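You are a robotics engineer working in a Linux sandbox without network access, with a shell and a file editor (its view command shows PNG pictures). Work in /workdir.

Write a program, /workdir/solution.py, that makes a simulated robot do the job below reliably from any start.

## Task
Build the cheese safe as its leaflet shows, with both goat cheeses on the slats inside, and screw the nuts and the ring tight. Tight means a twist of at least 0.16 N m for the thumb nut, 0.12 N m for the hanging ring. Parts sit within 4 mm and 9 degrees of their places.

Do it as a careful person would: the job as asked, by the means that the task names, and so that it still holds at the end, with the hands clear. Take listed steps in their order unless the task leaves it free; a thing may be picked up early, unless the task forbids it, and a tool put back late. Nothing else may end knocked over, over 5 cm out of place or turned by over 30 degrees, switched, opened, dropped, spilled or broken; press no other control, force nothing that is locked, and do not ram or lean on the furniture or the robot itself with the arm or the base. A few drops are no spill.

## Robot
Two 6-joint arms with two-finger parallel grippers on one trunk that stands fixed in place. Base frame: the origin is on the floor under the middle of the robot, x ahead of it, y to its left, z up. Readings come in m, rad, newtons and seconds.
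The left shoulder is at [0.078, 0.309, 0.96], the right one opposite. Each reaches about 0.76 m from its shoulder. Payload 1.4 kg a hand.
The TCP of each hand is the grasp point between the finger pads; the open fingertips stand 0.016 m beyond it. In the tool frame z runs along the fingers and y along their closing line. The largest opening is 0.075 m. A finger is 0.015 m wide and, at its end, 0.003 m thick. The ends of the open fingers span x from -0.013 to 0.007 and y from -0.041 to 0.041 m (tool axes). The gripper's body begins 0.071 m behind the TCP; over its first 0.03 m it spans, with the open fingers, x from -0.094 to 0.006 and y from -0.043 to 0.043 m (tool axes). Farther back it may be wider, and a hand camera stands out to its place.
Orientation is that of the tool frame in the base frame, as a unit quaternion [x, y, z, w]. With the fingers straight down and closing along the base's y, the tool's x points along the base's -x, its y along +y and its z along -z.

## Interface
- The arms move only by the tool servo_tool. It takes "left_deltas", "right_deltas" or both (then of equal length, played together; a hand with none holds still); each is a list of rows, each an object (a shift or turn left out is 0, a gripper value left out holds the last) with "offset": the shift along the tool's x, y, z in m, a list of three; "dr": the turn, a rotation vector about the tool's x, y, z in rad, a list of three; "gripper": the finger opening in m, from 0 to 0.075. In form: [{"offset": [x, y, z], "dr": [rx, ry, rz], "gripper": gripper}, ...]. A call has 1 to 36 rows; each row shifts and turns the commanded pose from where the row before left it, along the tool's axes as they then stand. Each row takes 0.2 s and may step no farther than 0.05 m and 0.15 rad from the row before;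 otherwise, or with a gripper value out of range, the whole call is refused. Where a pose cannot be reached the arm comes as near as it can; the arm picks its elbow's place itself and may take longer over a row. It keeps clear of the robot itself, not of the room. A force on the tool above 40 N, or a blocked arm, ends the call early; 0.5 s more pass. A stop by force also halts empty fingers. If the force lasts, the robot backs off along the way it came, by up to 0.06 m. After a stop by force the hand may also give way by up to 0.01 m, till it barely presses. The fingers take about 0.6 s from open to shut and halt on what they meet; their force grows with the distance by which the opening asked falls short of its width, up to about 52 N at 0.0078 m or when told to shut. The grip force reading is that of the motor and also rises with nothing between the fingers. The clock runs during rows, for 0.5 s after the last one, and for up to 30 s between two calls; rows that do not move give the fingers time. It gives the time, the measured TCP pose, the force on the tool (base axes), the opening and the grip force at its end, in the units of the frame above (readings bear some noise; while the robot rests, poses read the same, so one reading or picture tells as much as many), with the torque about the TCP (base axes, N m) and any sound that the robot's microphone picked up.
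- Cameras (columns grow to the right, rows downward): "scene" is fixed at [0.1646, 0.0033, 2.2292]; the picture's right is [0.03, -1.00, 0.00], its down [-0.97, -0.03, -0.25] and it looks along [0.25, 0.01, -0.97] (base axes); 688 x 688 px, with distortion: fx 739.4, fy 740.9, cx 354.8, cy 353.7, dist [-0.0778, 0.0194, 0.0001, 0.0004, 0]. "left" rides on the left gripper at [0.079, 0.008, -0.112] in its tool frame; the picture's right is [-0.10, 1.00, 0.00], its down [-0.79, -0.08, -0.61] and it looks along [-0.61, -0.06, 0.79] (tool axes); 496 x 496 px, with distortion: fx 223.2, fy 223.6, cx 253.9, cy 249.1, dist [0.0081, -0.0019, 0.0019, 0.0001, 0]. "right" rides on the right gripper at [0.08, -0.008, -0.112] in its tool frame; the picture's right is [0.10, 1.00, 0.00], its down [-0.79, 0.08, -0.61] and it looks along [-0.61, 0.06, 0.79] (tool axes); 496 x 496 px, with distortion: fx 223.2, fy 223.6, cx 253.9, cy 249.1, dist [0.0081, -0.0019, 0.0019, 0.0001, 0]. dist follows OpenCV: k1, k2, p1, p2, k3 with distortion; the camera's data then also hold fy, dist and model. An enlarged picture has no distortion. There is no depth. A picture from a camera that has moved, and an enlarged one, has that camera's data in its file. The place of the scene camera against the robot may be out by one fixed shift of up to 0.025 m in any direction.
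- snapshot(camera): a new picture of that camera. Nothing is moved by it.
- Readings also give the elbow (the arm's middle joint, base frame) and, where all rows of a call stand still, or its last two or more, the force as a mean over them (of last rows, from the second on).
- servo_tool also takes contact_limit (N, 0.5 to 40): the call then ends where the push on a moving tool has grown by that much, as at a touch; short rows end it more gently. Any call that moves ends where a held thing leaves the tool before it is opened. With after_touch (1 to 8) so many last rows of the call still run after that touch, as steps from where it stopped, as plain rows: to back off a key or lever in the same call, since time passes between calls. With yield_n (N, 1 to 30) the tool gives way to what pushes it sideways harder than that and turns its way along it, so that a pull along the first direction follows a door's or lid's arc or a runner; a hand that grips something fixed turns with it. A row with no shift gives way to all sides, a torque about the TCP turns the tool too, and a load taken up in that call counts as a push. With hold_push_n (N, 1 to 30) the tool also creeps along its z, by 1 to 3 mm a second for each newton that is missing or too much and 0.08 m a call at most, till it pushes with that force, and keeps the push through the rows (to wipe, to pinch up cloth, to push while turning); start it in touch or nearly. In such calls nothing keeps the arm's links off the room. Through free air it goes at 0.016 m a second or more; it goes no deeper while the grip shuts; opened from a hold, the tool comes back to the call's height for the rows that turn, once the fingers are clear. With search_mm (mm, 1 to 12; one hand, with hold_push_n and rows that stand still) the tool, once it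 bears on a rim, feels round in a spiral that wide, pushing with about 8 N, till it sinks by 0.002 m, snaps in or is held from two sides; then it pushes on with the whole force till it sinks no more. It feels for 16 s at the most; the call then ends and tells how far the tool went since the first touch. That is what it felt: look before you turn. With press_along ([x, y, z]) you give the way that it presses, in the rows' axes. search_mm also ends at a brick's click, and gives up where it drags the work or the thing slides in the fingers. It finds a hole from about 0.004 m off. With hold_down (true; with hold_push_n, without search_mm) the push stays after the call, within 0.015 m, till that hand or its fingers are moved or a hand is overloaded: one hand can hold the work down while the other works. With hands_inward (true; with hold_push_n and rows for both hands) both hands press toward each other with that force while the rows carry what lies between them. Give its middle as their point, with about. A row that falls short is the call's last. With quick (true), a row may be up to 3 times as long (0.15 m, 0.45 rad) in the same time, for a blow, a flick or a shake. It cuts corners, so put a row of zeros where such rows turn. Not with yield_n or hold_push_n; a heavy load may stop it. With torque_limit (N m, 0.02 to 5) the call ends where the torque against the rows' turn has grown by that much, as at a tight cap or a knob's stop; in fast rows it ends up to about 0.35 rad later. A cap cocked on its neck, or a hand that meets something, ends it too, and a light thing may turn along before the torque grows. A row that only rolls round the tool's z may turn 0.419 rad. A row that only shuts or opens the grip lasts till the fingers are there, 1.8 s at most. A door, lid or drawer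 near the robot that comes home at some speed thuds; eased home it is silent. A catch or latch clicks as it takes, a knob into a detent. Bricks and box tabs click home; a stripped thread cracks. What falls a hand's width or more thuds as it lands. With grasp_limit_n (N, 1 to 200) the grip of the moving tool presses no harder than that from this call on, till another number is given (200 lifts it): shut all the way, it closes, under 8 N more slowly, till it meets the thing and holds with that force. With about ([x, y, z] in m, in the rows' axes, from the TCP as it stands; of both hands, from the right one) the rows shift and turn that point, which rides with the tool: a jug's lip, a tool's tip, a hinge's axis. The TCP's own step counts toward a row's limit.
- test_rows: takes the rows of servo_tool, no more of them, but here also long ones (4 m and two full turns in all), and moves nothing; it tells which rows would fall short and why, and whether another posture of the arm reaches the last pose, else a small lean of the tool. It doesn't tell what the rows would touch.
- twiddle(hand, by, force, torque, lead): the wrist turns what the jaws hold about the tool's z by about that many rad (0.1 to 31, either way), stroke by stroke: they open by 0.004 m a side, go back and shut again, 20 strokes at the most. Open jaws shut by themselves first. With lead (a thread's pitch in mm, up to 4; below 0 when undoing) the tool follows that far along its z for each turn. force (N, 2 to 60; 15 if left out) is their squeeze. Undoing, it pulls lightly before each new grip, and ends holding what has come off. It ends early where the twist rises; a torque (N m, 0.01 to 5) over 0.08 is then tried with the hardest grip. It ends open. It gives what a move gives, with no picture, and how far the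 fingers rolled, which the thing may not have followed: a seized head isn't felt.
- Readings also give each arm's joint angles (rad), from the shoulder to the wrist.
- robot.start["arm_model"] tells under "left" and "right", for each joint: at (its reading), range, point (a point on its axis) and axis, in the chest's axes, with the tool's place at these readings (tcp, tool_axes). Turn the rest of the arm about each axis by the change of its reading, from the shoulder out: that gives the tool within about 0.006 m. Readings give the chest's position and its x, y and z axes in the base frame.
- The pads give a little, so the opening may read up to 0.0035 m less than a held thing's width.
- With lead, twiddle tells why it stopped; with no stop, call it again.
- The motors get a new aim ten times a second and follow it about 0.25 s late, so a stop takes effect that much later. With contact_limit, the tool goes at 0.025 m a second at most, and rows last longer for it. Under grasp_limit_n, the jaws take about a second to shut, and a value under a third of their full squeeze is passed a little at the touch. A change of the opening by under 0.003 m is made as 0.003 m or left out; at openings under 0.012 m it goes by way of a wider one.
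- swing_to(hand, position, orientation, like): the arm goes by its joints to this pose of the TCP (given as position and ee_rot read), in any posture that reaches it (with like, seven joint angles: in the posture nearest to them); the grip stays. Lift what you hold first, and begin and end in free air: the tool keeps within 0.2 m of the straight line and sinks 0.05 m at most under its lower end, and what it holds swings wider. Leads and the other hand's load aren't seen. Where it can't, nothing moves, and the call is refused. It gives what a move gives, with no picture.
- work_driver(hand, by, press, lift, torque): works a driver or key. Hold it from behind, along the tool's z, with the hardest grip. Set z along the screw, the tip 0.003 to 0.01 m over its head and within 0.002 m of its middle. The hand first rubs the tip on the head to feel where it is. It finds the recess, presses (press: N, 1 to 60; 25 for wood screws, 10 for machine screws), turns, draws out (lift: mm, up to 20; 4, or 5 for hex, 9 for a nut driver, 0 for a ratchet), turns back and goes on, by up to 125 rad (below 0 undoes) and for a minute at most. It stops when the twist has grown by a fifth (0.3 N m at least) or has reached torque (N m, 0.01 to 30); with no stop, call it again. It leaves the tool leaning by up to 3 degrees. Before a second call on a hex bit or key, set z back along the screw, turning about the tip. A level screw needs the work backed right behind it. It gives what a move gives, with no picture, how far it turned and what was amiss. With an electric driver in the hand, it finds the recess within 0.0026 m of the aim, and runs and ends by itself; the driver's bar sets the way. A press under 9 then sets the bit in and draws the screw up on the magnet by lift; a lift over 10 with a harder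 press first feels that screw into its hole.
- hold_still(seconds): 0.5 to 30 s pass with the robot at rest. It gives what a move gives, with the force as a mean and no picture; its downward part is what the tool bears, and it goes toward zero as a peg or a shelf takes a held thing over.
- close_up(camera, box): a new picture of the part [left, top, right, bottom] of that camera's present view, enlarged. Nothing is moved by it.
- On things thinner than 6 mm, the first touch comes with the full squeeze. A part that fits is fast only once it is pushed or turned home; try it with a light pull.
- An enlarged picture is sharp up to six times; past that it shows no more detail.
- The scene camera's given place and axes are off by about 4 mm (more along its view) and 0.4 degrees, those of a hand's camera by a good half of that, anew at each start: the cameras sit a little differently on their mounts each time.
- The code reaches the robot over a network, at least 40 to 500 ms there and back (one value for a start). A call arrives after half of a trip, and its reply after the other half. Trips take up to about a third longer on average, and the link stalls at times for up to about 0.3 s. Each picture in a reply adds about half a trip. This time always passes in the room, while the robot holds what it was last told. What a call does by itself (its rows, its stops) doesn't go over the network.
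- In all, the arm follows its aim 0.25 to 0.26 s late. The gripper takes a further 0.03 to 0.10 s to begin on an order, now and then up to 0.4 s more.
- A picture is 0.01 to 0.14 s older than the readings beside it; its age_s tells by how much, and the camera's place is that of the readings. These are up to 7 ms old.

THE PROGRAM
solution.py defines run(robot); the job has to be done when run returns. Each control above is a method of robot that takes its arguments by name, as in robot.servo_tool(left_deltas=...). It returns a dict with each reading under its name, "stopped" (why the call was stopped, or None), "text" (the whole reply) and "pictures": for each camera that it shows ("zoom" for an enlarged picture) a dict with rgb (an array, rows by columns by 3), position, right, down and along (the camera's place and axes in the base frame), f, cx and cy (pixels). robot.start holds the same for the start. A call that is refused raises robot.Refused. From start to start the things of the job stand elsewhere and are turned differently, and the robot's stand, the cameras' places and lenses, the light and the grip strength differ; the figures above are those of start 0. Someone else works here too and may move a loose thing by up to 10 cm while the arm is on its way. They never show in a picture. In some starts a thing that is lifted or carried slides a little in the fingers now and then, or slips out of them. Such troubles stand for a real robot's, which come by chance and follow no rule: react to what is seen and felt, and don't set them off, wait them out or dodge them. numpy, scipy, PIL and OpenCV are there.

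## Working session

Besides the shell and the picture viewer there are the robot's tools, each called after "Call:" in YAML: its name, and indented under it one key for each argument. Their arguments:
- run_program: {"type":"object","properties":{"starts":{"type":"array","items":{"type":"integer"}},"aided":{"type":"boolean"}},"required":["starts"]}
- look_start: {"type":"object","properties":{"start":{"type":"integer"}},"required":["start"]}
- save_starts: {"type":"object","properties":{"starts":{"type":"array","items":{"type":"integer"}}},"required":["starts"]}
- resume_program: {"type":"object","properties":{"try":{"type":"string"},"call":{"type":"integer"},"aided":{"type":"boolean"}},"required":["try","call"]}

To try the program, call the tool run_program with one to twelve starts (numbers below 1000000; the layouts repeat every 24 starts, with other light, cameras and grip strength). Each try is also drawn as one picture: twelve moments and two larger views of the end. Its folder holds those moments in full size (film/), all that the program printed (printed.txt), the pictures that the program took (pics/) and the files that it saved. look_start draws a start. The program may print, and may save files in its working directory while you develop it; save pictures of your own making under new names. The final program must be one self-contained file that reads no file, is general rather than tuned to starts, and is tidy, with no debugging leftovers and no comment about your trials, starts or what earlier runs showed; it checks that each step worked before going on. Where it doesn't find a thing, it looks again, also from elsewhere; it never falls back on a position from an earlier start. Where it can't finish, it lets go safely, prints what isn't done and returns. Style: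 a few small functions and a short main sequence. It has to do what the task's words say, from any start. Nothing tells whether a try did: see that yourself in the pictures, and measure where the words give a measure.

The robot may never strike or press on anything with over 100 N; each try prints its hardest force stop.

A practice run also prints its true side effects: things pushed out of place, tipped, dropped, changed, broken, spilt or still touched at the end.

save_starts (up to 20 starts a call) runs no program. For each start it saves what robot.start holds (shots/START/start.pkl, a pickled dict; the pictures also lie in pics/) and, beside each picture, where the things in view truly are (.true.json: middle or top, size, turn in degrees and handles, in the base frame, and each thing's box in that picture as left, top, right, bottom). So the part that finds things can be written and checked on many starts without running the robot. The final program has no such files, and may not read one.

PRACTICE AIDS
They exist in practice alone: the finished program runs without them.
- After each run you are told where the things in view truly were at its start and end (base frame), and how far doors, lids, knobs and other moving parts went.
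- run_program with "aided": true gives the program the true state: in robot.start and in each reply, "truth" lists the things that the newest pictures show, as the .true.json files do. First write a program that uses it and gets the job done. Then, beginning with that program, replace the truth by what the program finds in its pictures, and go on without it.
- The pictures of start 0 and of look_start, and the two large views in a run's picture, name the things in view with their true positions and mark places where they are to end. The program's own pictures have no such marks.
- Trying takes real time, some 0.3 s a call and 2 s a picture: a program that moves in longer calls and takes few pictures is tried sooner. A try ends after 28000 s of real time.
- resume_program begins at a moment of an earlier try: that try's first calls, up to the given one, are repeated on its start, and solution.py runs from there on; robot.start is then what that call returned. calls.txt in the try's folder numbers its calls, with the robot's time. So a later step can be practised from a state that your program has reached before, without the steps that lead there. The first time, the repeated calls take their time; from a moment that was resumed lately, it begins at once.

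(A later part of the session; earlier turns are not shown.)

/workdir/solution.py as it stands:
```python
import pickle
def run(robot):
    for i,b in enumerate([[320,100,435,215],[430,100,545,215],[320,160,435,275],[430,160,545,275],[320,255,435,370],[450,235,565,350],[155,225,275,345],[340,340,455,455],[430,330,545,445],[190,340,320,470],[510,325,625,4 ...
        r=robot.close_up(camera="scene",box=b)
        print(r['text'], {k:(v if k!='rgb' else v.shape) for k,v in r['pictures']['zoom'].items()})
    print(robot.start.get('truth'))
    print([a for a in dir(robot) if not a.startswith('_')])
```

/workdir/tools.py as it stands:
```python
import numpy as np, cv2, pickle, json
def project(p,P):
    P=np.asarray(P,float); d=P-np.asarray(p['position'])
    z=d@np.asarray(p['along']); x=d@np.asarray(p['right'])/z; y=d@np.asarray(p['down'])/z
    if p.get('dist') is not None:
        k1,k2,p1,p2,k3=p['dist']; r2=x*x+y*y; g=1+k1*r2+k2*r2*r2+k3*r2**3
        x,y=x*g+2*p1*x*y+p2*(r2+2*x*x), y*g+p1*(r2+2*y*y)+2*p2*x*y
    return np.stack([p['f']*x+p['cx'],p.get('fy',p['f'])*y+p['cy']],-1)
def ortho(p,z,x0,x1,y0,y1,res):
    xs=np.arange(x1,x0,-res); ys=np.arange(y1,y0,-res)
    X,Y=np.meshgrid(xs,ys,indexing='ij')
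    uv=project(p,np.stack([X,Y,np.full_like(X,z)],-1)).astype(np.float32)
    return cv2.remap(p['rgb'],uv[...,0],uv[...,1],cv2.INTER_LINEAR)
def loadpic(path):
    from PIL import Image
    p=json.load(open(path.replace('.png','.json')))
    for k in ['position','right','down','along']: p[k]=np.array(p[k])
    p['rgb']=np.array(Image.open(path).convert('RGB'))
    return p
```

View /workdir/tmp/o0.png

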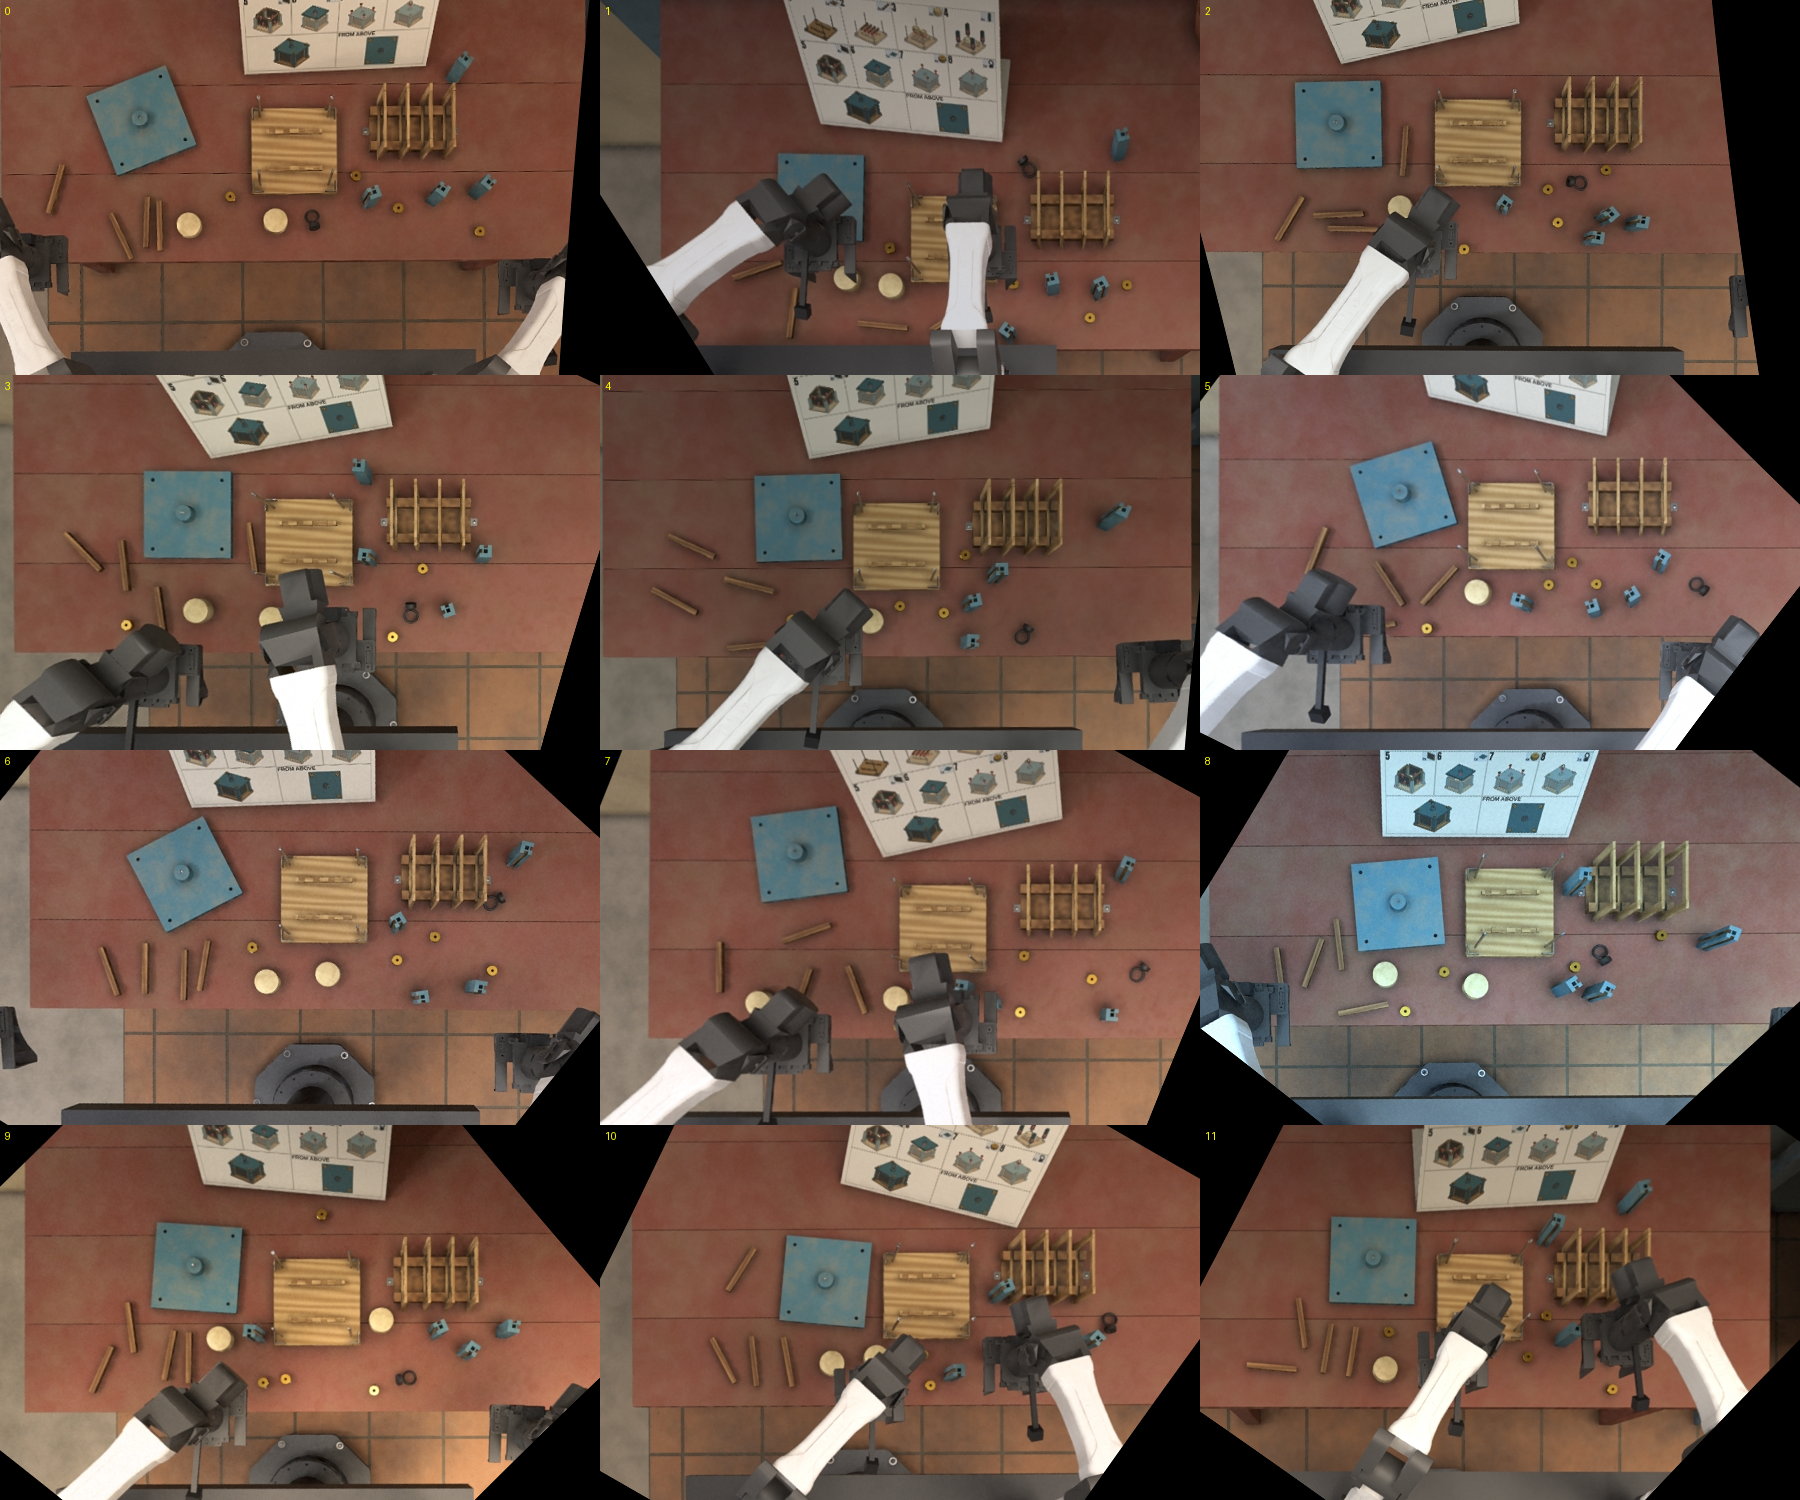

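View /workdir/tmp/o1.png

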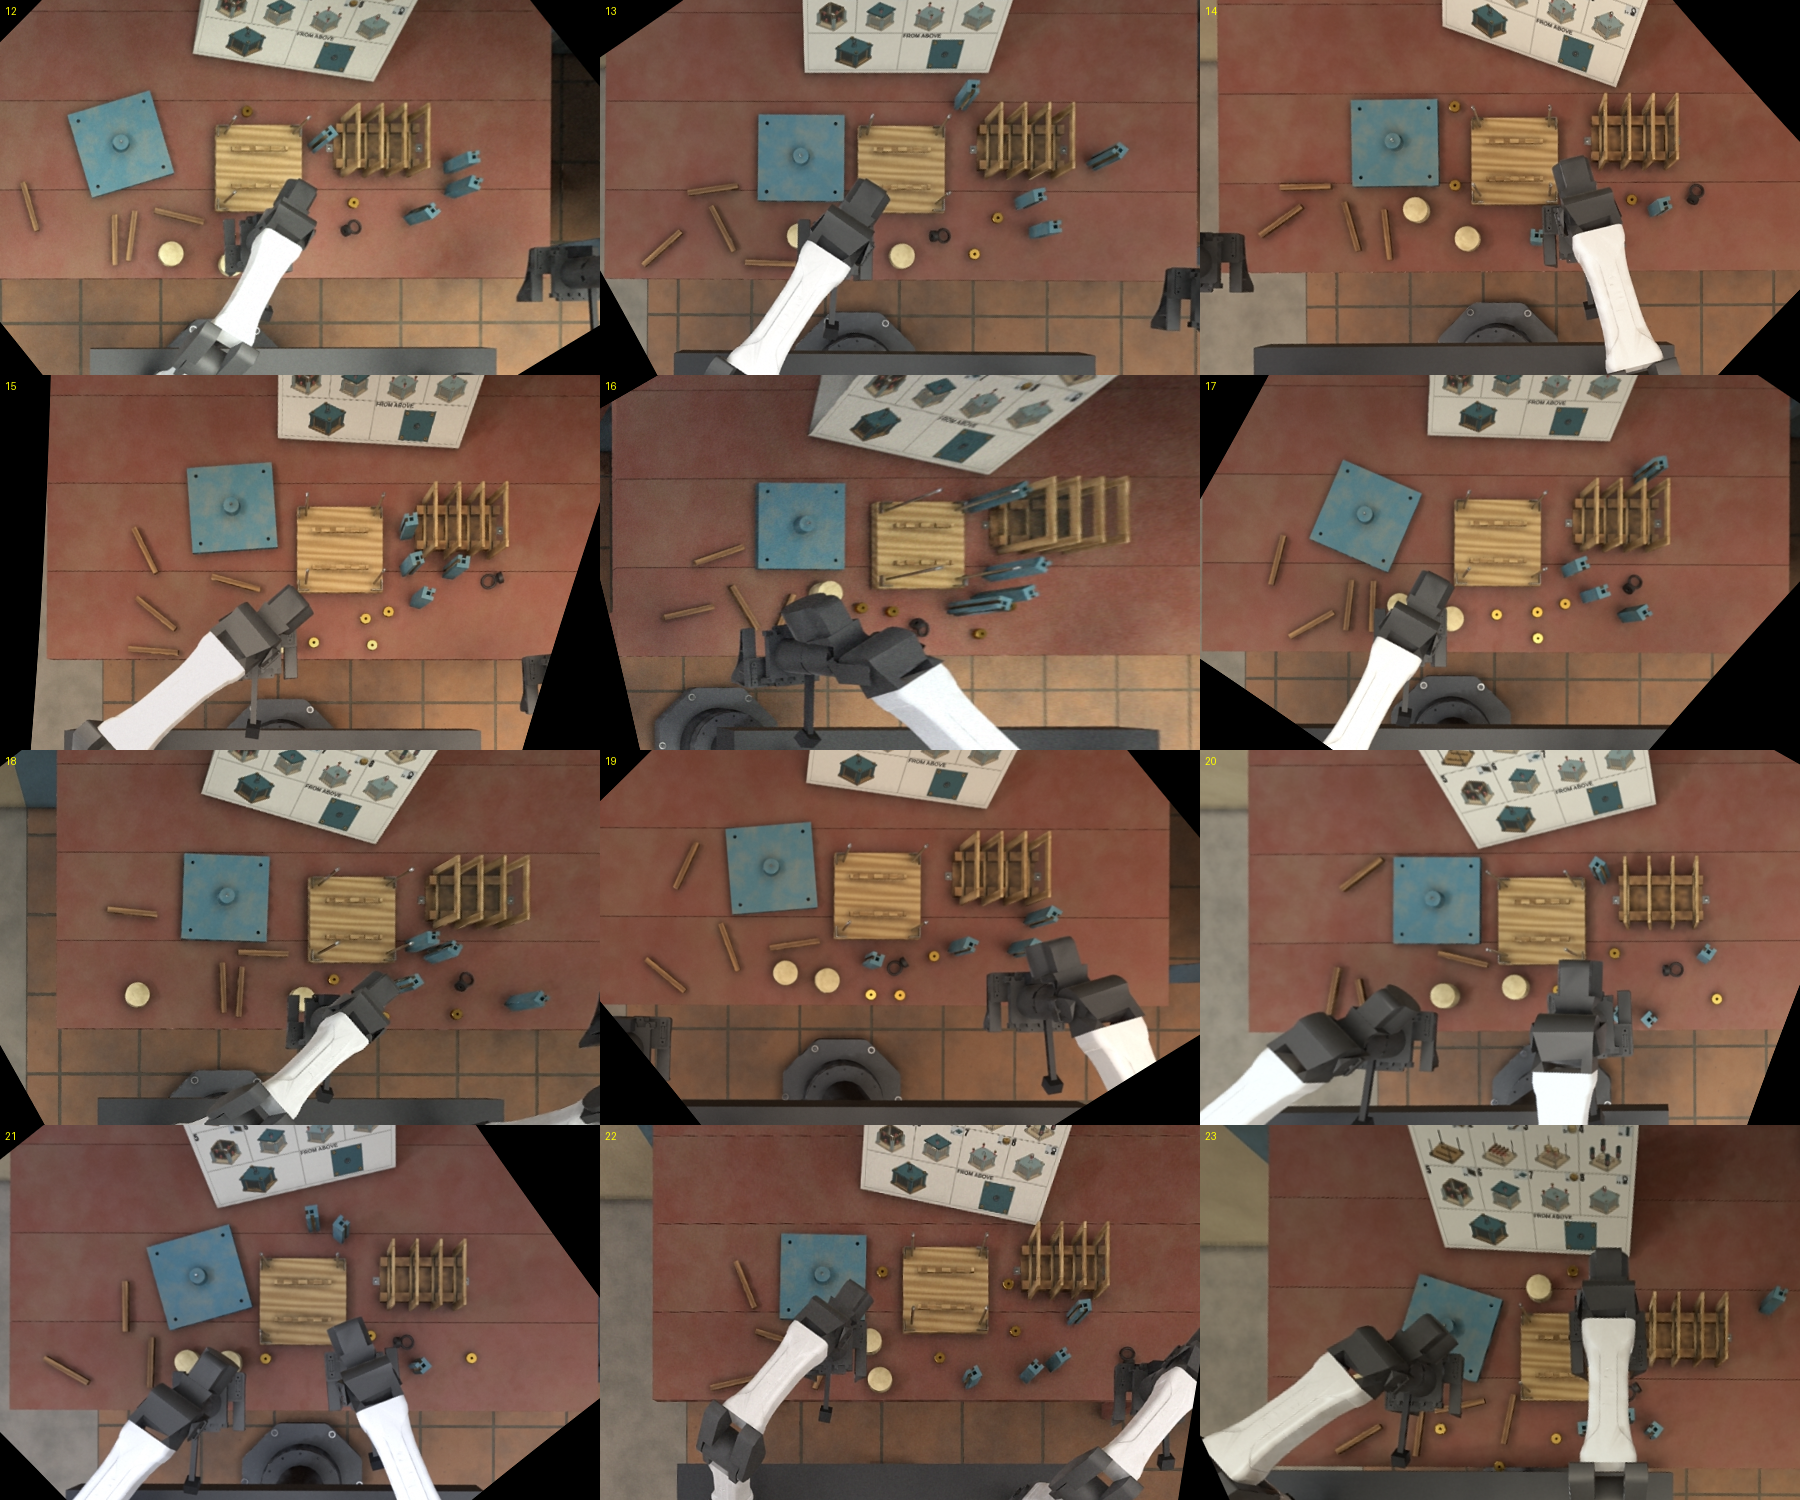

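```bash
cd /workdir; cat > kin.py <<'E'
import numpy as np
from scipy.spatial.transform import Rotation as Rot
J=[0,1,3,4,5,6]
def rotv(v):
    t=np.linalg.norm(v)
    if t<1e-12: return np.eye(3)
    x,y,z=v/t; K=np.array([[0,-z,y],[z,0,-x],[-y,x,0]])
    return np.eye(3)+np.sin(t)*K+(1-np.cos(t))*K@K
class Chain:
    def __init__(s,start,side):
        m=start['arm_model'][side]; c=np.array(start['chest position'])
        s.at=np.array(m['at'])[J]; s.lim=np.array(m['range'])[J]
        s.pt=np.array(m['point'])[J]+c; s.ax=np.array(m['axis'])[J]; s.ax/=np.linalg.norm(s.ax,axis=1)[:,None]
        s.p=np.array(m['tcp'])+c; s.R=Rot.from_matrix(np.array(m['tool_axes']).T).as_matrix()
    def fk(s,q,full=False):
        R=np.eye(3); t=np.zeros(3); P=[];A=[]
        for i in range(6):
            p=R@s.pt[i]+t; a=R@s.ax[i]; P.append(p);A.append(a)
            Q=rotv(a*(q[i]-s.at[i])); R=Q@R; t=Q@(t-p)+p
        p=R@s.p+t; Rt=R@s.R
        return (p,Rt,np.array(P),np.array(A)) if full else (p,Rt)
    def ik(s,p,R,q0=None,n=60):
        q=np.array(s.at if q0 is None else q0,float)
        for k in range(n):
            pp,RR,P,A=s.fk(q,True)
            e=np.r_[p-pp,0.2*Rot.from_matrix(R@RR.T).as_rotvec()]
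            if np.linalg.norm(e)<1e-5: break
            Jm=np.vstack([np.cross(A,pp-P).T,0.2*A.T])
            dq=np.linalg.solve(Jm.T@Jm+1e-4*np.eye(6),Jm.T@e)
            dq*=min(1,0.4/np.abs(dq).max())
            q=np.clip(q+dq,s.lim[:,0],s.lim[:,1])
        return q,np.linalg.norm(e)
def tool(yaw,pitch):
    return rotv(np.array([0,0,yaw]))@rotv(np.array([0,-pitch,0]))@np.diag([-1.,1,-1])
E
python3 -c "
from kin import *
import pickle
np.set_printoptions(precision=4,suppress=True)
d=pickle.load(open('shots/0/start.pkl','rb'))
for side in ['left','right']:
    c=Chain(d,side)
    p,R,P,A=c.fk(np.array([0,0,np.pi/2,0,np.pi/2,0]),True)
    print(side,p,R,P,A,sep='\n')
c=Chain(d,'right')
for z in [0.76,0.87,0.97]:
  for pitch in [0,15,30,45,60]:
    row=[]
    for yaw in [0,30,60,90,115]:
        q=None;best=0
        for r in np.arange(0.3,0.85,0.01):
            q,e=c.ik(np.array([0.06+r,-0.3,z]),tool(np.radians(yaw),np.radians(pitch)),q)
            if e<1e-3: best=r
        row.append(round(best,2))
    print(z,pitch,np.array(row))
"

```

```text
left
[0.5655 0.2999 1.2399]
[[ 0.0001  0.      1.    ]
 [-0.      1.     -0.    ]
 [-1.     -0.      0.0001]]
[[0.0602 0.3    0.919 ]
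 [0.0802 0.3    0.9599]
 [0.0802 0.2999 1.2239]
 [0.3252 0.3    1.2839]
 [0.3992 0.3    1.3234]
 [0.4345 0.2999 1.2839]]
[[ 0.      0.     -1.    ]
 [ 0.      1.      0.    ]
 [ 0.      1.      0.    ]
 [ 0.      1.     -0.    ]
 [-0.0001  0.      1.    ]
 [-1.      0.     -0.0001]]
right
[ 0.5655 -0.3     1.2399]
[[-0.0001 -0.0001  1.    ]
 [ 0.      1.      0.0001]
 [-1.      0.     -0.0001]]
[[ 0.0602 -0.3     0.919 ]
 [ 0.0802 -0.3     0.9599]
 [ 0.0802 -0.3     1.2239]
 [ 0.3252 -0.3     1.2839]
 [ 0.3992 -0.3     1.3233]
 [ 0.4345 -0.3     1.2838]]
[[ 0.      0.      1.    ]
 [ 0.      1.      0.    ]
 [ 0.      1.     -0.    ]
 [ 0.      1.      0.    ]
 [-0.0001  0.0001 -1.    ]
 [ 1.      0.0001 -0.0001]]
0.76 0 [0.49 0.49 0.51 0.53 0.55]
0.76 15 [0.55 0.55 0.54 0.53 0.52]
0.76 30 [0.61 0.6  0.57 0.53 0.  ]
0.76 45 [0.67 0.65 0.6  0.51 0.  ]
0.76 60 [0.72 0.69 0.62 0.48 0.  ]
0.87 0 [0.46 0.47 0.48 0.51 0.52]
0.87 15 [0.53 0.53 0.52 0.5  0.49]
0.87 30 [0.6  0.58 0.55 0.5  0.  ]
0.87 45 [0.66 0.64 0.58 0.48 0.  ]
0.87 60 [0.71 0.69 0.61 0.   0.  ]
0.97 0 [0.39 0.4  0.41 0.43 0.45]
0.97 15 [0.48 0.48 0.46 0.43 0.38]
0.97 30 [0.56 0.54 0.51 0.41 0.  ]
0.97 45 [0.63 0.61 0.54 0.36 0.  ]
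0.97 60 [0.69 0.67 0.58 0.   0.  ]
```

```bash
cd /workdir
cat > explib.py <<'E'
import pickle, time
np.set_printoptions(precision=4,suppress=True,linewidth=150)
LOG=[]
def slim(r):
    o={k:v for k,v in r.items() if k!='pictures'}
    o['pictures']={c:{k:v for k,v in p.items() if k!='rgb'} for c,p in r.get('pictures',{}).items()}
    return o
class Rb:
    def __init__(s,robot):
        s.r=robot; s.last=dict(robot.start); s.ch={h:Chain(robot.start,h) for h in ('left','right')}; s.n=0
        LOG.append(('start',{},slim(robot.start)))
    def call(s,name,**k):
        r=getattr(s.r,name)(**k); s.n+=1
        LOG.append((name,k,slim(r))); s.last.update({a:b for a,b in r.items()})
        return r
    def pose(s,h): return np.array(s.last[h+'_position']),Rot.from_quat(s.last[h+'_ee_rot']).as_matrix()
    def q(s,h): return np.array(s.last[h+'_joint angles'])[J]
    def swing(s,h,p,R):
        try:
            return s.call('swing_to',hand=h,position=[float(v) for v in p],orientation=[float(v) for v in Rot.from_matrix(R).as_quat()])
        except s.r.Refused as e: print('refused',e)
    def rows(s,h,rows,**k): return s.call('servo_tool',**{h+'_deltas':rows},**k)
    def show(s,h,tag=''):
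        p,R=s.pose(h); print(s.n,tag,'t',s.last['time_s'],p,np.degrees(Rot.from_matrix(R@np.diag([-1.,1,-1])).as_euler('xyz')).round(2),'F',s.last[h+'_wrist_force'],'gap',s.last[h+'_finger_gap'],s.last['stopped'])
    def save(s): pickle.dump(LOG,open('log.pkl','wb'))
E
cat > e1.py <<'E'
def run(robot):
    b=Rb(robot); h='right'
    r=b.rows(h,[{}]); print(r['text']); print(list(r['pictures'])); b.show(h)
    for i in range(2): b.rows(h,[{}]); b.show(h,'zero')
    R=tool(np.radians(25),np.radians(45))
    r=b.swing(h,[0.50,-0.12,0.95],R); print(r['text']); b.show(h,'swing')
    for i in range(2): b.rows(h,[{}]*3); b.show(h,'zero')
    for d in [(0,0,0.001),(0,0.001,0),(0.001,0,0)]:
        for sg in (1,-1):
            for i in range(8):
                b.rows(h,[{'offset':list(R.T@np.array(d)*sg)},{}]); b.show(h,str(np.array(d)*sg))
    r=b.call('snapshot',camera='right'); print(r['text'])
    b.call('snapshot',camera='scene')
    b.call('close_up',camera='scene',box=[330,230,560,460])
    r=b.call('test_rows',right_deltas=[{'offset':[0,0,0.3]}]); print(r['text'])
    b.save()
E
cat > mk.sh <<'E'
#!/bin/bash
cat "$@" > /workdir/solution.py
E
chmod +x mk.sh; ./mk.sh kin.py explib.py e1.py
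```

```text
(no output)
```

Call:
run_program:
  starts: [0]

```text
start 0: the program ran to its end; ended at 69 s after 58 calls; force stops 0; side effects: none; picture: runs/004_start0/film.png
truly, at the start (base frame, m): grooved post middle [0.51, -0.37, 0.79], turned -33.0 degrees; gauze panel middle [0.67, -0.245, 0.793], turned 0.0 degrees; oak slat middle [0.539, 0.501, 0.746], turned 73.0 degrees; grooved post middle [0.504, -0.221, 0.79], turned 21.0 degrees; gauze panel middle [0.67, -0.295, 0.793], turned 0.0 degrees; oak slat middle [0.429, 0.35, 0.746], turned -65.0 degrees; grooved post middle [0.792, -0.421, 0.79], turned -42.0 degrees; gauze panel middle [0.67, -0.345, 0.793], turned 0.0 degrees; oak slat middle [0.46, 0.291, 0.746], turned -92.0 degrees; grooved post middle [0.525, -0.469, 0.79], turned -130.0 degrees; gauze panel middle [0.67, -0.395, 0.793], turned 0.0 degrees; oak slat middle [0.452, 0.261, 0.746], turned -89.0 degrees; small goat cheese middle [0.45, 0.192, 0.757], turned -99.0 degrees; small goat cheese middle [0.459, -0.006, 0.757], turned 61.0 degrees; cheese safe roof middle [0.695, 0.301, 0.758], turned 111.0 degrees; thumb nut middle [0.518, 0.098, 0.747], turned -15.0 degrees
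truly, at the end (base frame, m): grooved post middle [0.51, -0.37, 0.79], turned -33.0 degrees; gauze panel middle [0.67, -0.245, 0.793], turned 0.0 degrees; oak slat middle [0.539, 0.501, 0.746], turned 73.0 degrees; grooved post middle [0.504, -0.221, 0.79], turned 21.0 degrees; gauze panel middle [0.67, -0.295, 0.793], turned 0.0 degrees; oak slat middle [0.429, 0.35, 0.746], turned -65.0 degrees; grooved post middle [0.792, -0.421, 0.79], turned -42.0 degrees; gauze panel middle [0.67, -0.345, 0.793], turned 0.0 degrees; oak slat middle [0.46, 0.291, 0.746], turned -92.0 degrees; grooved post middle [0.525, -0.469, 0.79], turned -130.0 degrees; gauze panel middle [0.67, -0.395, 0.793], turned 0.0 degrees; oak slat middle [0.452, 0.261, 0.746], turned -89.0 degrees; small goat cheese middle [0.45, 0.192, 0.757], turned -99.0 degrees; small goat cheese middle [0.459, -0.006, 0.757], turned 61.0 degrees; cheese safe roof middle [0.695, 0.301, 0.758], turned 111.0 degrees; thumb nut middle [0.518, 0.098, 0.747], turned -15.0 degrees
4  0.95  ] [  0.19 -44.96  24.93] F [1.5, 1.8, -0.4] gap 0.0749 None
36 [-0.    -0.001 -0.   ] t 44.8 [ 0.4997 -0.1175  0.9492] [  0.23 -44.82  24.88] F [2.5, 1.5, 0.4] gap 0.0749 None
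37 [-0.    -0.001 -0.   ] t 46.0 [ 0.4998 -0.119   0.9496] [  0.15 -44.8   24.79] F [1.6, 1.9, 0.3] gap 0.0749 None
38 [-0.    -0.001 -0.   ] t 47.2 [ 0.5001 -0.1196  0.9496] [  0.04 -44.94  24.99] F [1.0, 0.4, -0.3] gap 0.0749 None
39 [0.001 0.    0.   ] t 48.5 [ 0.5001 -0.1195  0.9496] [  0.04 -44.94  24.99] F [1.1, 0.0, 0.5] gap 0.0749 None
40 [0.001 0.    0.   ] t 49.7 [ 0.5006 -0.1199  0.9495] [  0.22 -44.86  24.91] F [-2.0, -0.2, 0.0] gap 0.0749 None
41 [0.001 0.    0.   ] t 50.9 [ 0.5017 -0.1199  0.9512] [  0.07 -45.05  24.85] F [-2.1, 0.8, -1.1] gap 0.0749 None
42 [0.001 0.    0.   ] t 52.2 [ 0.5038 -0.12    0.9509] [  0.07 -45.05  24.85] F [-2.0, -0.5, -0.6] gap 0.0749 None
43 [0.001 0.    0.   ] t 53.5 [ 0.505  -0.1198  0.9506] [  0.22 -45.07  24.79] F [-2.4, -0.9, 0.3] gap 0.0749 None
44 [0.001 0.    0.   ] t 54.7 [ 0.506  -0.1197  0.9499] [  0.22 -45.07  24.79] F [-1.7, -0.7, -0.5] gap 0.0749 None
45 [0.001 0.    0.   ] t 55.9 [ 0.5063 -0.1197  0.9504] [  0.22 -45.07  24.79] F [-2.6, -0.1, -0.6] gap 0.0749 None
46 [0.001 0.    0.   ] t 57.2 [ 0.5078 -0.1195  0.951 ] [  0.22 -45.07  24.79] F [-2.0, -0.6, -0.9] gap 0.0749 None
47 [-0.001 -0.    -0.   ] t 58.5 [ 0.5068 -0.1199  0.9501] [  0.25 -44.97  24.78] F [1.5, 0.8, 0.0] gap 0.0749 None
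48 [-0.001 -0.    -0.   ] t 59.8 [ 0.5057 -0.1199  0.9489] [  0.23 -44.82  24.88] F [2.2, 1.4, 0.3] gap 0.0749 None
49 [-0.001 -0.    -0.   ] t 61.0 [ 0.5047 -0.1201  0.9491] [  0.23 -44.82  24.88] F [1.6, 1.0, 0.5] gap 0.0749 None
50 [-0.001 -0.    -0.   ] t 62.2 [ 0.5038 -0.1202  0.9494] [  0.23 -44.82  24.88] F [2.5, 0.6, 0.0] gap 0.0749 None
51 [-0.001 -0.    -0.   ] t 63.5 [ 0.5023 -0.1206  0.9483] [  0.21 -44.7   25.01] F [2.6, 1.3, 0.6] gap 0.0749 None
52 [-0.001 -0.    -0.   ] t 64.8 [ 0.5008 -0.1204  0.9486] [  0.21 -44.7   25.01] F [0.4, -0.2, -0.5] gap 0.0749 None
53 [-0.001 -0.    -0.   ] t 66.0 [ 0.5005 -0.1206  0.9489] [  0.16 -44.85  25.06] F [2.1, 1.2, -0.4] gap 0.0749 None
54 [-0.001 -0.    -0.   ] t 67.2 [ 0.4995 -0.1199  0.9488] [  0.06 -44.68  25.07] F [2.6, 1.2, 1.1] gap 0.0749 None
taken
right hand would fall short: row 1 (row 1: the arm is stretched; short by 0.013 m and 0.0 rad; no clear posture reaches the last pose from here; it does with the tool turned by [0.227, -0.471, 0.0] rad about the base axes)
```

```bash
cd /workdir; R=$(ls -d runs/* | tail -1); cat $R/printed.txt; ls $R $R/pics | tail -20
```

```text
time_s: 0.9
left_position: [0.2788, 0.4333, 1.0065]
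left_ee_rot: [-0.001, 1.0, 0.004, 0.0]
left_wrist_force: [-0.3, 1.5, -0.5]
left_mean force: [-0.01, 0.08, -0.06]
left_wrist_torque: [0.01, 0.01, 0.0]
left_finger_gap: 0.0749
left_finger_force: 0.1
left_joint angles: [-0.466, 0.087, 0.0, 1.63, 1.422, 1.578, -0.464]
left_elbow: [0.0981, 0.3191, 1.2231]
right_position: [0.2381, -0.486, 0.9626]
right_ee_rot: [0.002, 1.0, -0.005, 0.0]
right_wrist_force: [-0.1, 0.4, 0.7]
right_mean force: [0.37, -0.31, 0.35]
right_wrist_torque: [0.0, 0.0, -0.01]
right_finger_gap: 0.0749
right_finger_force: 0.1
right_joint angles: [-0.693, 0.063, 0.0, 1.827, 1.244, 1.578, -0.689]
right_elbow: [0.0878, -0.323, 1.2229]
right joints allow a turn about the tool's z of: [2.967, -1.396]
chest position: [0.0002, -0.0, 0.9599]
chest axes: [[1.0, 0.0, 0.0], [0.0, 1.0, 0.0], [0.0, 0.0, 1.0]]
[]
1  t 0.9 [ 0.2381 -0.486   0.9626] [-0.57 -0.   -0.23] F [-0.1, 0.4, 0.7] gap 0.0749 None
2 zero t 1.9 [ 0.2381 -0.4859  0.9626] [-0.57 -0.   -0.23] F [-0.1, -0.9, -0.5] gap 0.0749 None
3 zero t 3.0 [ 0.2381 -0.4859  0.9626] [-0.57 -0.   -0.23] F [0.7, -0.6, -0.2] gap 0.0749 None
time_s: 4.7
left_position: [0.2787, 0.4334, 1.0066]
left_ee_rot: [-0.001, 1.0, 0.004, 0.0]
left_wrist_force: [0.2, 0.2, 0.3]
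left_wrist_torque: [0.02, -0.02, -0.01]
left_finger_gap: 0.0749
left_finger_force: 0.1
left_joint angles: [-0.466, 0.087, 0.0, 1.63, 1.422, 1.578, -0.464]
left_elbow: [0.0981, 0.3191, 1.2231]
right_position: [0.5002, -0.1207, 0.9505]
right_ee_rot: [-0.201, 0.902, 0.081, 0.372]
right_wrist_force: [-0.1, -0.1, 0.3]
right_wrist_torque: [-0.05, 0.03, 0.0]
right_finger_gap: 0.0749
right_finger_force: 0.0
right_joint angles: [0.377, 0.279, 0.0, 1.78, 0.3, 1.532, -0.044]
right_elbow: [0.1459, -0.266, 1.2141]
chest position: [0.0002, 0.0001, 0.9599]
chest axes: [[1.0, 0.0001, 0.0], [-0.0001, 1.0, 0.0], [0.0, 0.0, 1.0]]
4 swing t 4.7 [ 0.5002 -0.1207  0.9505] [ -0.28 -44.78  25.24] F [-0.1, -0.1, 0.3] gap 0.0749 None
5 zero t 6.1 [ 0.4993 -0.1204  0.9493] [  0.02 -44.83  25.12] F [0.9, 1.1, 0.2] gap 0.0749 None
6 zero t 7.5 [ 0.4993 -0.1204  0.9493] [  0.02 -44.83  25.12] F [1.7, 0.5, 0.1] gap 0.0749 None
7 [0.    0.    0.001] t 8.8 [ 0.5005 -0.1201  0.9507] [ -0.05 -45.03  25.15] F [-1.3, 0.0, -0.7] gap 0.0749 None
8 [0.    0.    0.001] t 10.0 [ 0.501  -0.1201  0.9514] [ -0.06 -45.08  25.18] F [-1.8, -0.4, -1.2] gap 0.0749 None
9 [0.    0.    0.001] t 11.2 [ 0.5009 -0.1199  0.9525] [ -0.05 -45.03  25.15] F [-1.3, 0.1, -1.5] gap 0.0749 None
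10 [0.    0.    0.001] t 12.5 [ 0.5011 -0.1199  0.9541] [ -0.05 -45.03  25.15] F [1.2, 0.7, -0.4] gap 0.0749 None
11 [0.    0.    0.001] t 13.7 [ 0.5008 -0.1207  0.9543] [ -0.05 -45.03  25.15] F [0.3, 1.0, -0.2] gap 0.0749 None
12 [0.    0.    0.001] t 14.9 [ 0.5009 -0.1204  0.9558] [ -0.05 -45.03  25.15] F [4.4, 1.7, 0.6] gap 0.0749 None
13 [0.    0.    0.001] t 16.2 [ 0.5009 -0.1201  0.9572] [ -0.05 -45.03  25.15] F [-0.8, -1.3, -1.5] gap 0.0749 None
14 [0.    0.    0.001] t 17.4 [ 0.5009 -0.1201  0.9573] [ -0.05 -45.03  25.15] F [-1.2, 0.1, -1.5] gap 0.0749 None
15 [-0.    -0.    -0.001] t 18.7 [ 0.5009 -0.1201  0.9573] [ -0.05 -45.03  25.15] F [-0.3, -0.4, -0.3] gap 0.0749 None
16 [-0.    -0.    -0.001] t 19.9 [ 0.5001 -0.1205  0.9559] [ -0.02 -44.93  25.13] F [1.7, -0.4, 0.4] gap 0.0749 None
17 [-0.    -0.    -0.001] t 21.2 [ 0.5004 -0.1209  0.9552] [  0.08 -44.84  24.97] F [-1.8, -1.6, 0.6] gap 0.0749 None
18 [-0.    -0.    -0.001] t 22.4 [ 0.5001 -0.1199  0.9544] [ -0.02 -44.93  25.13] F [0.4, 0.8, 0.4] gap 0.0749 None
19 [-0.    -0.    -0.001] t 23.6 [ 0.4996 -0.1203  0.9528] [  0.16 -44.85  25.06] F [0.3, 0.3, 0.6] gap 0.0749 None
20 [-0.    -0.    -0.001] t 24.9 [ 0.5003 -0.1207  0.9523] [  0.16 -44.85  25.06] F [0.2, 0.3, 1.1] gap 0.0749 None
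21 [-0.    -0.    -0.001] t 26.1 [ 0.5    -0.1207  0.9513] [  0.09 -44.79  24.94] F [0.1, -0.2, -0.1] gap 0.0749 None
22 [-0.    -0.    -0.001] t 27.4 [ 0.4995 -0.1203  0.9507] [  0.02 -44.83  25.12] F [0.0, 0.2, 0.6] gap 0.0749 None
23 [0.    0.001 0.   ] t 28.6 [ 0.4999 -0.1196  0.9498] [ -0.04 -44.82  25.26] F [-1.1, -0.4, -0.3] gap 0.0749 None
24 [0.    0.001 0.   ] t 29.9 [ 0.499  -0.1184  0.9495] [  0.1  -44.84  25.2 ] F [-0.3, -1.2, -0.2] gap 0.0749 None
25 [0.    0.001 0.   ] t 31.1 [ 0.4998 -0.1173  0.9501] [  0.04 -44.83  25.35] F [-2.2, -0.8, 0.8] gap 0.0749 None
26 [0.    0.001 0.   ] t 32.3 [ 0.4996 -0.1166  0.9499] [  0.04 -44.83  25.35] F [-0.4, -0.1, -0.2] gap 0.0749 None
27 [0.    0.001 0.   ] t 33.5 [ 0.5003 -0.1149  0.9505] [  0.14 -45.    25.34] F [-1.5, -1.0, 0.6] gap 0.0749 None
28 [0.    0.001 0.   ] t 34.8 [ 0.5002 -0.1142  0.951 ] [  0.11 -45.1   25.35] F [-2.4, -1.5, -1.2] gap 0.0749 None
29 [0.    0.001 0.   ] t 36.0 [ 0.4994 -0.1131  0.9505] [  0.14 -45.    25.34] F [1.6, 0.4, 1.0] gap 0.0749 None
30 [0.    0.001 0.   ] t 37.2 [ 0.5    -0.1121  0.9499] [  0.04 -44.83  25.35] F [-1.7, -2.0, 0.0] gap 0.0749 None
31 [-0.    -0.001 -0.   ] t 38.5 [ 0.5001 -0.1129  0.9501] [  0.07 -44.94  25.22] F [1.0, 0.8, 0.6] gap 0.0749 None
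32 [-0.    -0.001 -0.   ] t 39.8 [ 0.5004 -0.1137  0.9499] [  0.13 -44.95  25.07] F [1.7, 1.0, -0.2] gap 0.0749 None
33 [-0.    -0.001 -0.   ] t 41.0 [ 0.5006 -0.1146  0.9497] [  0.04 -44.94  24.99] F [2.1, 0.8, -0.4] gap 0.0749 None
34 [-0.    -0.001 -0.   ] t 42.3 [ 0.5006 -0.1155  0.9493] [  0.04 -44.94  24.99] F [1.8, 1.0, -0.4] gap 0.0749 None
35 [-0.    -0.001 -0.   ] t 43.5 [ 0.4998 -0.1164  0.95  ] [  0.19 -44.96  24.93] F [1.5, 1.8, -0.4] gap 0.0749 None
36 [-0.    -0.001 -0.   ] t 44.8 [ 0.4997 -0.1175  0.9492] [  0.23 -44.82  24.88] F [2.5, 1.5, 0.4] gap 0.0749 None
37 [-0.    -0.001 -0.   ] t 46.0 [ 0.4998 -0.119   0.9496] [  0.15 -44.8   24.79] F [1.6, 1.9, 0.3] gap 0.0749 None
38 [-0.    -0.001 -0.   ] t 47.2 [ 0.5001 -0.1196  0.9496] [  0.04 -44.94  24.99] F [1.0, 0.4, -0.3] gap 0.0749 None
39 [0.001 0.    0.   ] t 48.5 [ 0.5001 -0.1195  0.9496] [  0.04 -44.94  24.99] F [1.1, 0.0, 0.5] gap 0.0749 None
40 [0.001 0.    0.   ] t 49.7 [ 0.5006 -0.1199  0.9495] [  0.22 -44.86  24.91] F [-2.0, -0.2, 0.0] gap 0.0749 None
41 [0.001 0.    0.   ] t 50.9 [ 0.5017 -0.1199  0.9512] [  0.07 -45.05  24.85] F [-2.1, 0.8, -1.1] gap 0.0749 None
42 [0.001 0.    0.   ] t 52.2 [ 0.5038 -0.12    0.9509] [  0.07 -45.05  24.85] F [-2.0, -0.5, -0.6] gap 0.0749 None
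43 [0.001 0.    0.   ] t 53.5 [ 0.505  -0.1198  0.9506] [  0.22 -45.07  24.79] F [-2.4, -0.9, 0.3] gap 0.0749 None
44 [0.001 0.    0.   ] t 54.7 [ 0.506  -0.1197  0.9499] [  0.22 -45.07  24.79] F [-1.7, -0.7, -0.5] gap 0.0749 None
45 [0.001 0.    0.   ] t 55.9 [ 0.5063 -0.1197  0.9504] [  0.22 -45.07  24.79] F [-2.6, -0.1, -0.6] gap 0.0749 None
46 [0.001 0.    0.   ] t 57.2 [ 0.5078 -0.1195  0.951 ] [  0.22 -45.07  24.79] F [-2.0, -0.6, -0.9] gap 0.0749 None
47 [-0.001 -0.    -0.   ] t 58.5 [ 0.5068 -0.1199  0.9501] [  0.25 -44.97  24.78] F [1.5, 0.8, 0.0] gap 0.0749 None
48 [-0.001 -0.    -0.   ] t 59.8 [ 0.5057 -0.1199  0.9489] [  0.23 -44.82  24.88] F [2.2, 1.4, 0.3] gap 0.0749 None
49 [-0.001 -0.    -0.   ] t 61.0 [ 0.5047 -0.1201  0.9491] [  0.23 -44.82  24.88] F [1.6, 1.0, 0.5] gap 0.0749 None
50 [-0.001 -0.    -0.   ] t 62.2 [ 0.5038 -0.1202  0.9494] [  0.23 -44.82  24.88] F [2.5, 0.6, 0.0] gap 0.0749 None
51 [-0.001 -0.    -0.   ] t 63.5 [ 0.5023 -0.1206  0.9483] [  0.21 -44.7   25.01] F [2.6, 1.3, 0.6] gap 0.0749 None
52 [-0.001 -0.    -0.   ] t 64.8 [ 0.5008 -0.1204  0.9486] [  0.21 -44.7   25.01] F [0.4, -0.2, -0.5] gap 0.0749 None
53 [-0.001 -0.    -0.   ] t 66.0 [ 0.5005 -0.1206  0.9489] [  0.16 -44.85  25.06] F [2.1, 1.2, -0.4] gap 0.0749 None
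54 [-0.001 -0.    -0.   ] t 67.2 [ 0.4995 -0.1199  0.9488] [  0.06 -44.68  25.07] F [2.6, 1.2, 1.1] gap 0.0749 None
taken
right hand would fall short: row 1 (row 1: the arm is stretched; short by 0.013 m and 0.0 rad; no clear posture reaches the last pose from here; it does with the tool turned by [0.227, -0.471, 0.0] rad about the base axes)
film
film.png
log.pkl
pics
printed.txt
solution.py

runs/004_start0/pics:
000_left.json
000_left.png
000_right.json
000_right.png
000_scene.json
000_scene.png
066_right.json
066_right.png
067_scene.json
067_scene.png
068_zoom.json
068_zoom.png
```

```bash
cd /workdir; cat > mont.py <<'E'
import sys
from PIL import Image, ImageDraw
# usage: mont.py out cols size files...
out,cols,size=sys.argv[1],int(sys.argv[2]),int(sys.argv[3]); fs=sys.argv[4:]
rows=(len(fs)+cols-1)//cols
W=Image.new('RGB',(cols*size,rows*size))
for i,f in enumerate(fs):
    im=Image.open(f).convert('RGB'); k=size/max(im.size); im=im.resize((int(im.width*k),int(im.height*k)),Image.LANCZOS)
    ImageDraw.Draw(im).text((3,3),f.split('/')[-1],fill='yellow')
    W.paste(im,((i%cols)*size,(i//cols)*size))
W.save(out)
E
P=runs/004_start0/pics; python3 mont.py tmp/a.png 3 600 $P/066_right.png $P/067_scene.png $P/068_zoom.png
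```

```text
(no output)
```

View /workdir/tmp/a.png

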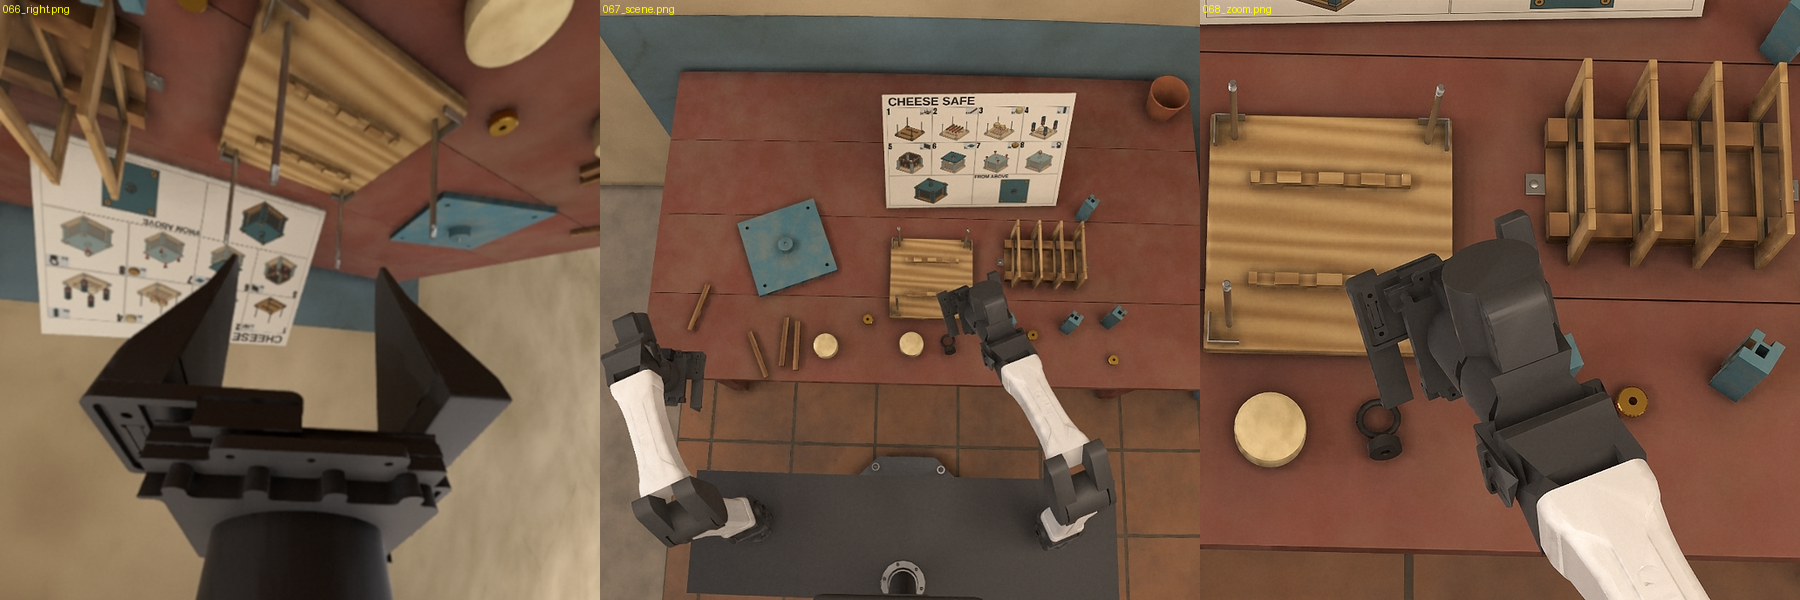

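```bash
cd /workdir; cat >> explib.py <<'E'
def line(b,h,p,R=None,step=0.02,grip=None,tail=1,**k):
    p0,R0=b.cmd[h]
    if R is None: R=R0
    p=np.array(p,float); rv=Rot.from_matrix(R0.T@R).as_rotvec()
    n=max(1,int(np.ceil(max(np.linalg.norm(p-p0)/step,np.linalg.norm(rv)/0.12))))
    rows=[];Rc=R0
    for i in range(n):
        row={'offset':[float(v) for v in Rc.T@(p-p0)/n],'dr':[float(v) for v in rv/n]}
        if grip is not None: row['gripper']=grip
        rows.append(row); Rc=Rc@rotv(rv/n)
    r=b.rows(h,rows+[{}]*tail,**k); b.cmd[h]=(p,R)
    return r
def swing(b,h,p,R):
    if not hasattr(b,'cmd'): b.cmd={}
    r=b.swing(h,p,R)
    if r is not None: b.cmd[h]=(np.array(p,float),R)
    return r
def look_R(side,cam_pos,target,roll_hint):
    along_t=np.array([-0.61,-0.06 if side=='left' else 0.06,0.79]); along_t/=np.linalg.norm(along_t)
    d=np.array(target,float)-cam_pos; d/=np.linalg.norm(d)
    Q=Rot.align_vectors([d],[roll_hint@along_t])[0].as_matrix()
    R=Q@roll_hint
    return np.array(cam_pos)-R@np.array([0.08,0.008 if side=='left' else -0.008,-0.112]),R
rad=np.radians
E
cat > e2.py <<'E'
def run(robot):
    b=Rb(robot); h='right'
    b.call('close_up',camera='scene',box=[320,255,435,370])
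    swing(b,'left',[0.33,0.10,1.02],tool(rad(-75),rad(52))); b.show('left')
    swing(b,h,[0.33,-0.17,0.98],tool(0,0)); b.show(h)
    b.call('snapshot',camera='left'); b.call('close_up',camera='left',box=[130,130,370,370])
    b.rows(h,[{'gripper':0.0}])
    b.call('close_up',camera='left',box=[130,130,370,370])
    swing(b,h,[0.33,-0.17,0.98],tool(rad(-70),0)); b.show(h)
    b.call('snapshot',camera='left')
    b.rows(h,[{'gripper':0.075}])
    b.call('snapshot',camera='left')
    swing(b,h,[0.40,-0.14,1.0],tool(rad(25),rad(60))); b.show(h)
    b.call('snapshot',camera='left')
    swing(b,'left',[0.28,0.43,1.0],tool(0,0))
    R=tool(rad(20),rad(20))
    swing(b,h,[0.50,-0.13,0.95],R); b.show(h)
    b.call('snapshot',camera='right')
    line(b,h,[0.50,-0.13,0.88]); line(b,h,[0.535,-0.118,0.83]); b.show(h)
    b.call('snapshot',camera='right')
    b.rows(h,[{'gripper':0.0}]); b.show(h)
    b.call('snapshot',camera='right')
    for i in range(6):
        line(b,h,b.cmd[h][0]+[-0.004,0,0],tail=3); b.show(h)
    b.call('snapshot',camera='right')
    b.rows(h,[{'gripper':0.075}]); b.show(h)
    line(b,h,b.cmd[h][0]+[0,0,0.1])
    swing(b,h,[0.24,-0.48,0.96],tool(0,0))
    b.call('close_up',camera='scene',box=[320,255,435,370])
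    b.save()
E
./mk.sh kin.py explib.py e2.py
```

```text
(no output)
```

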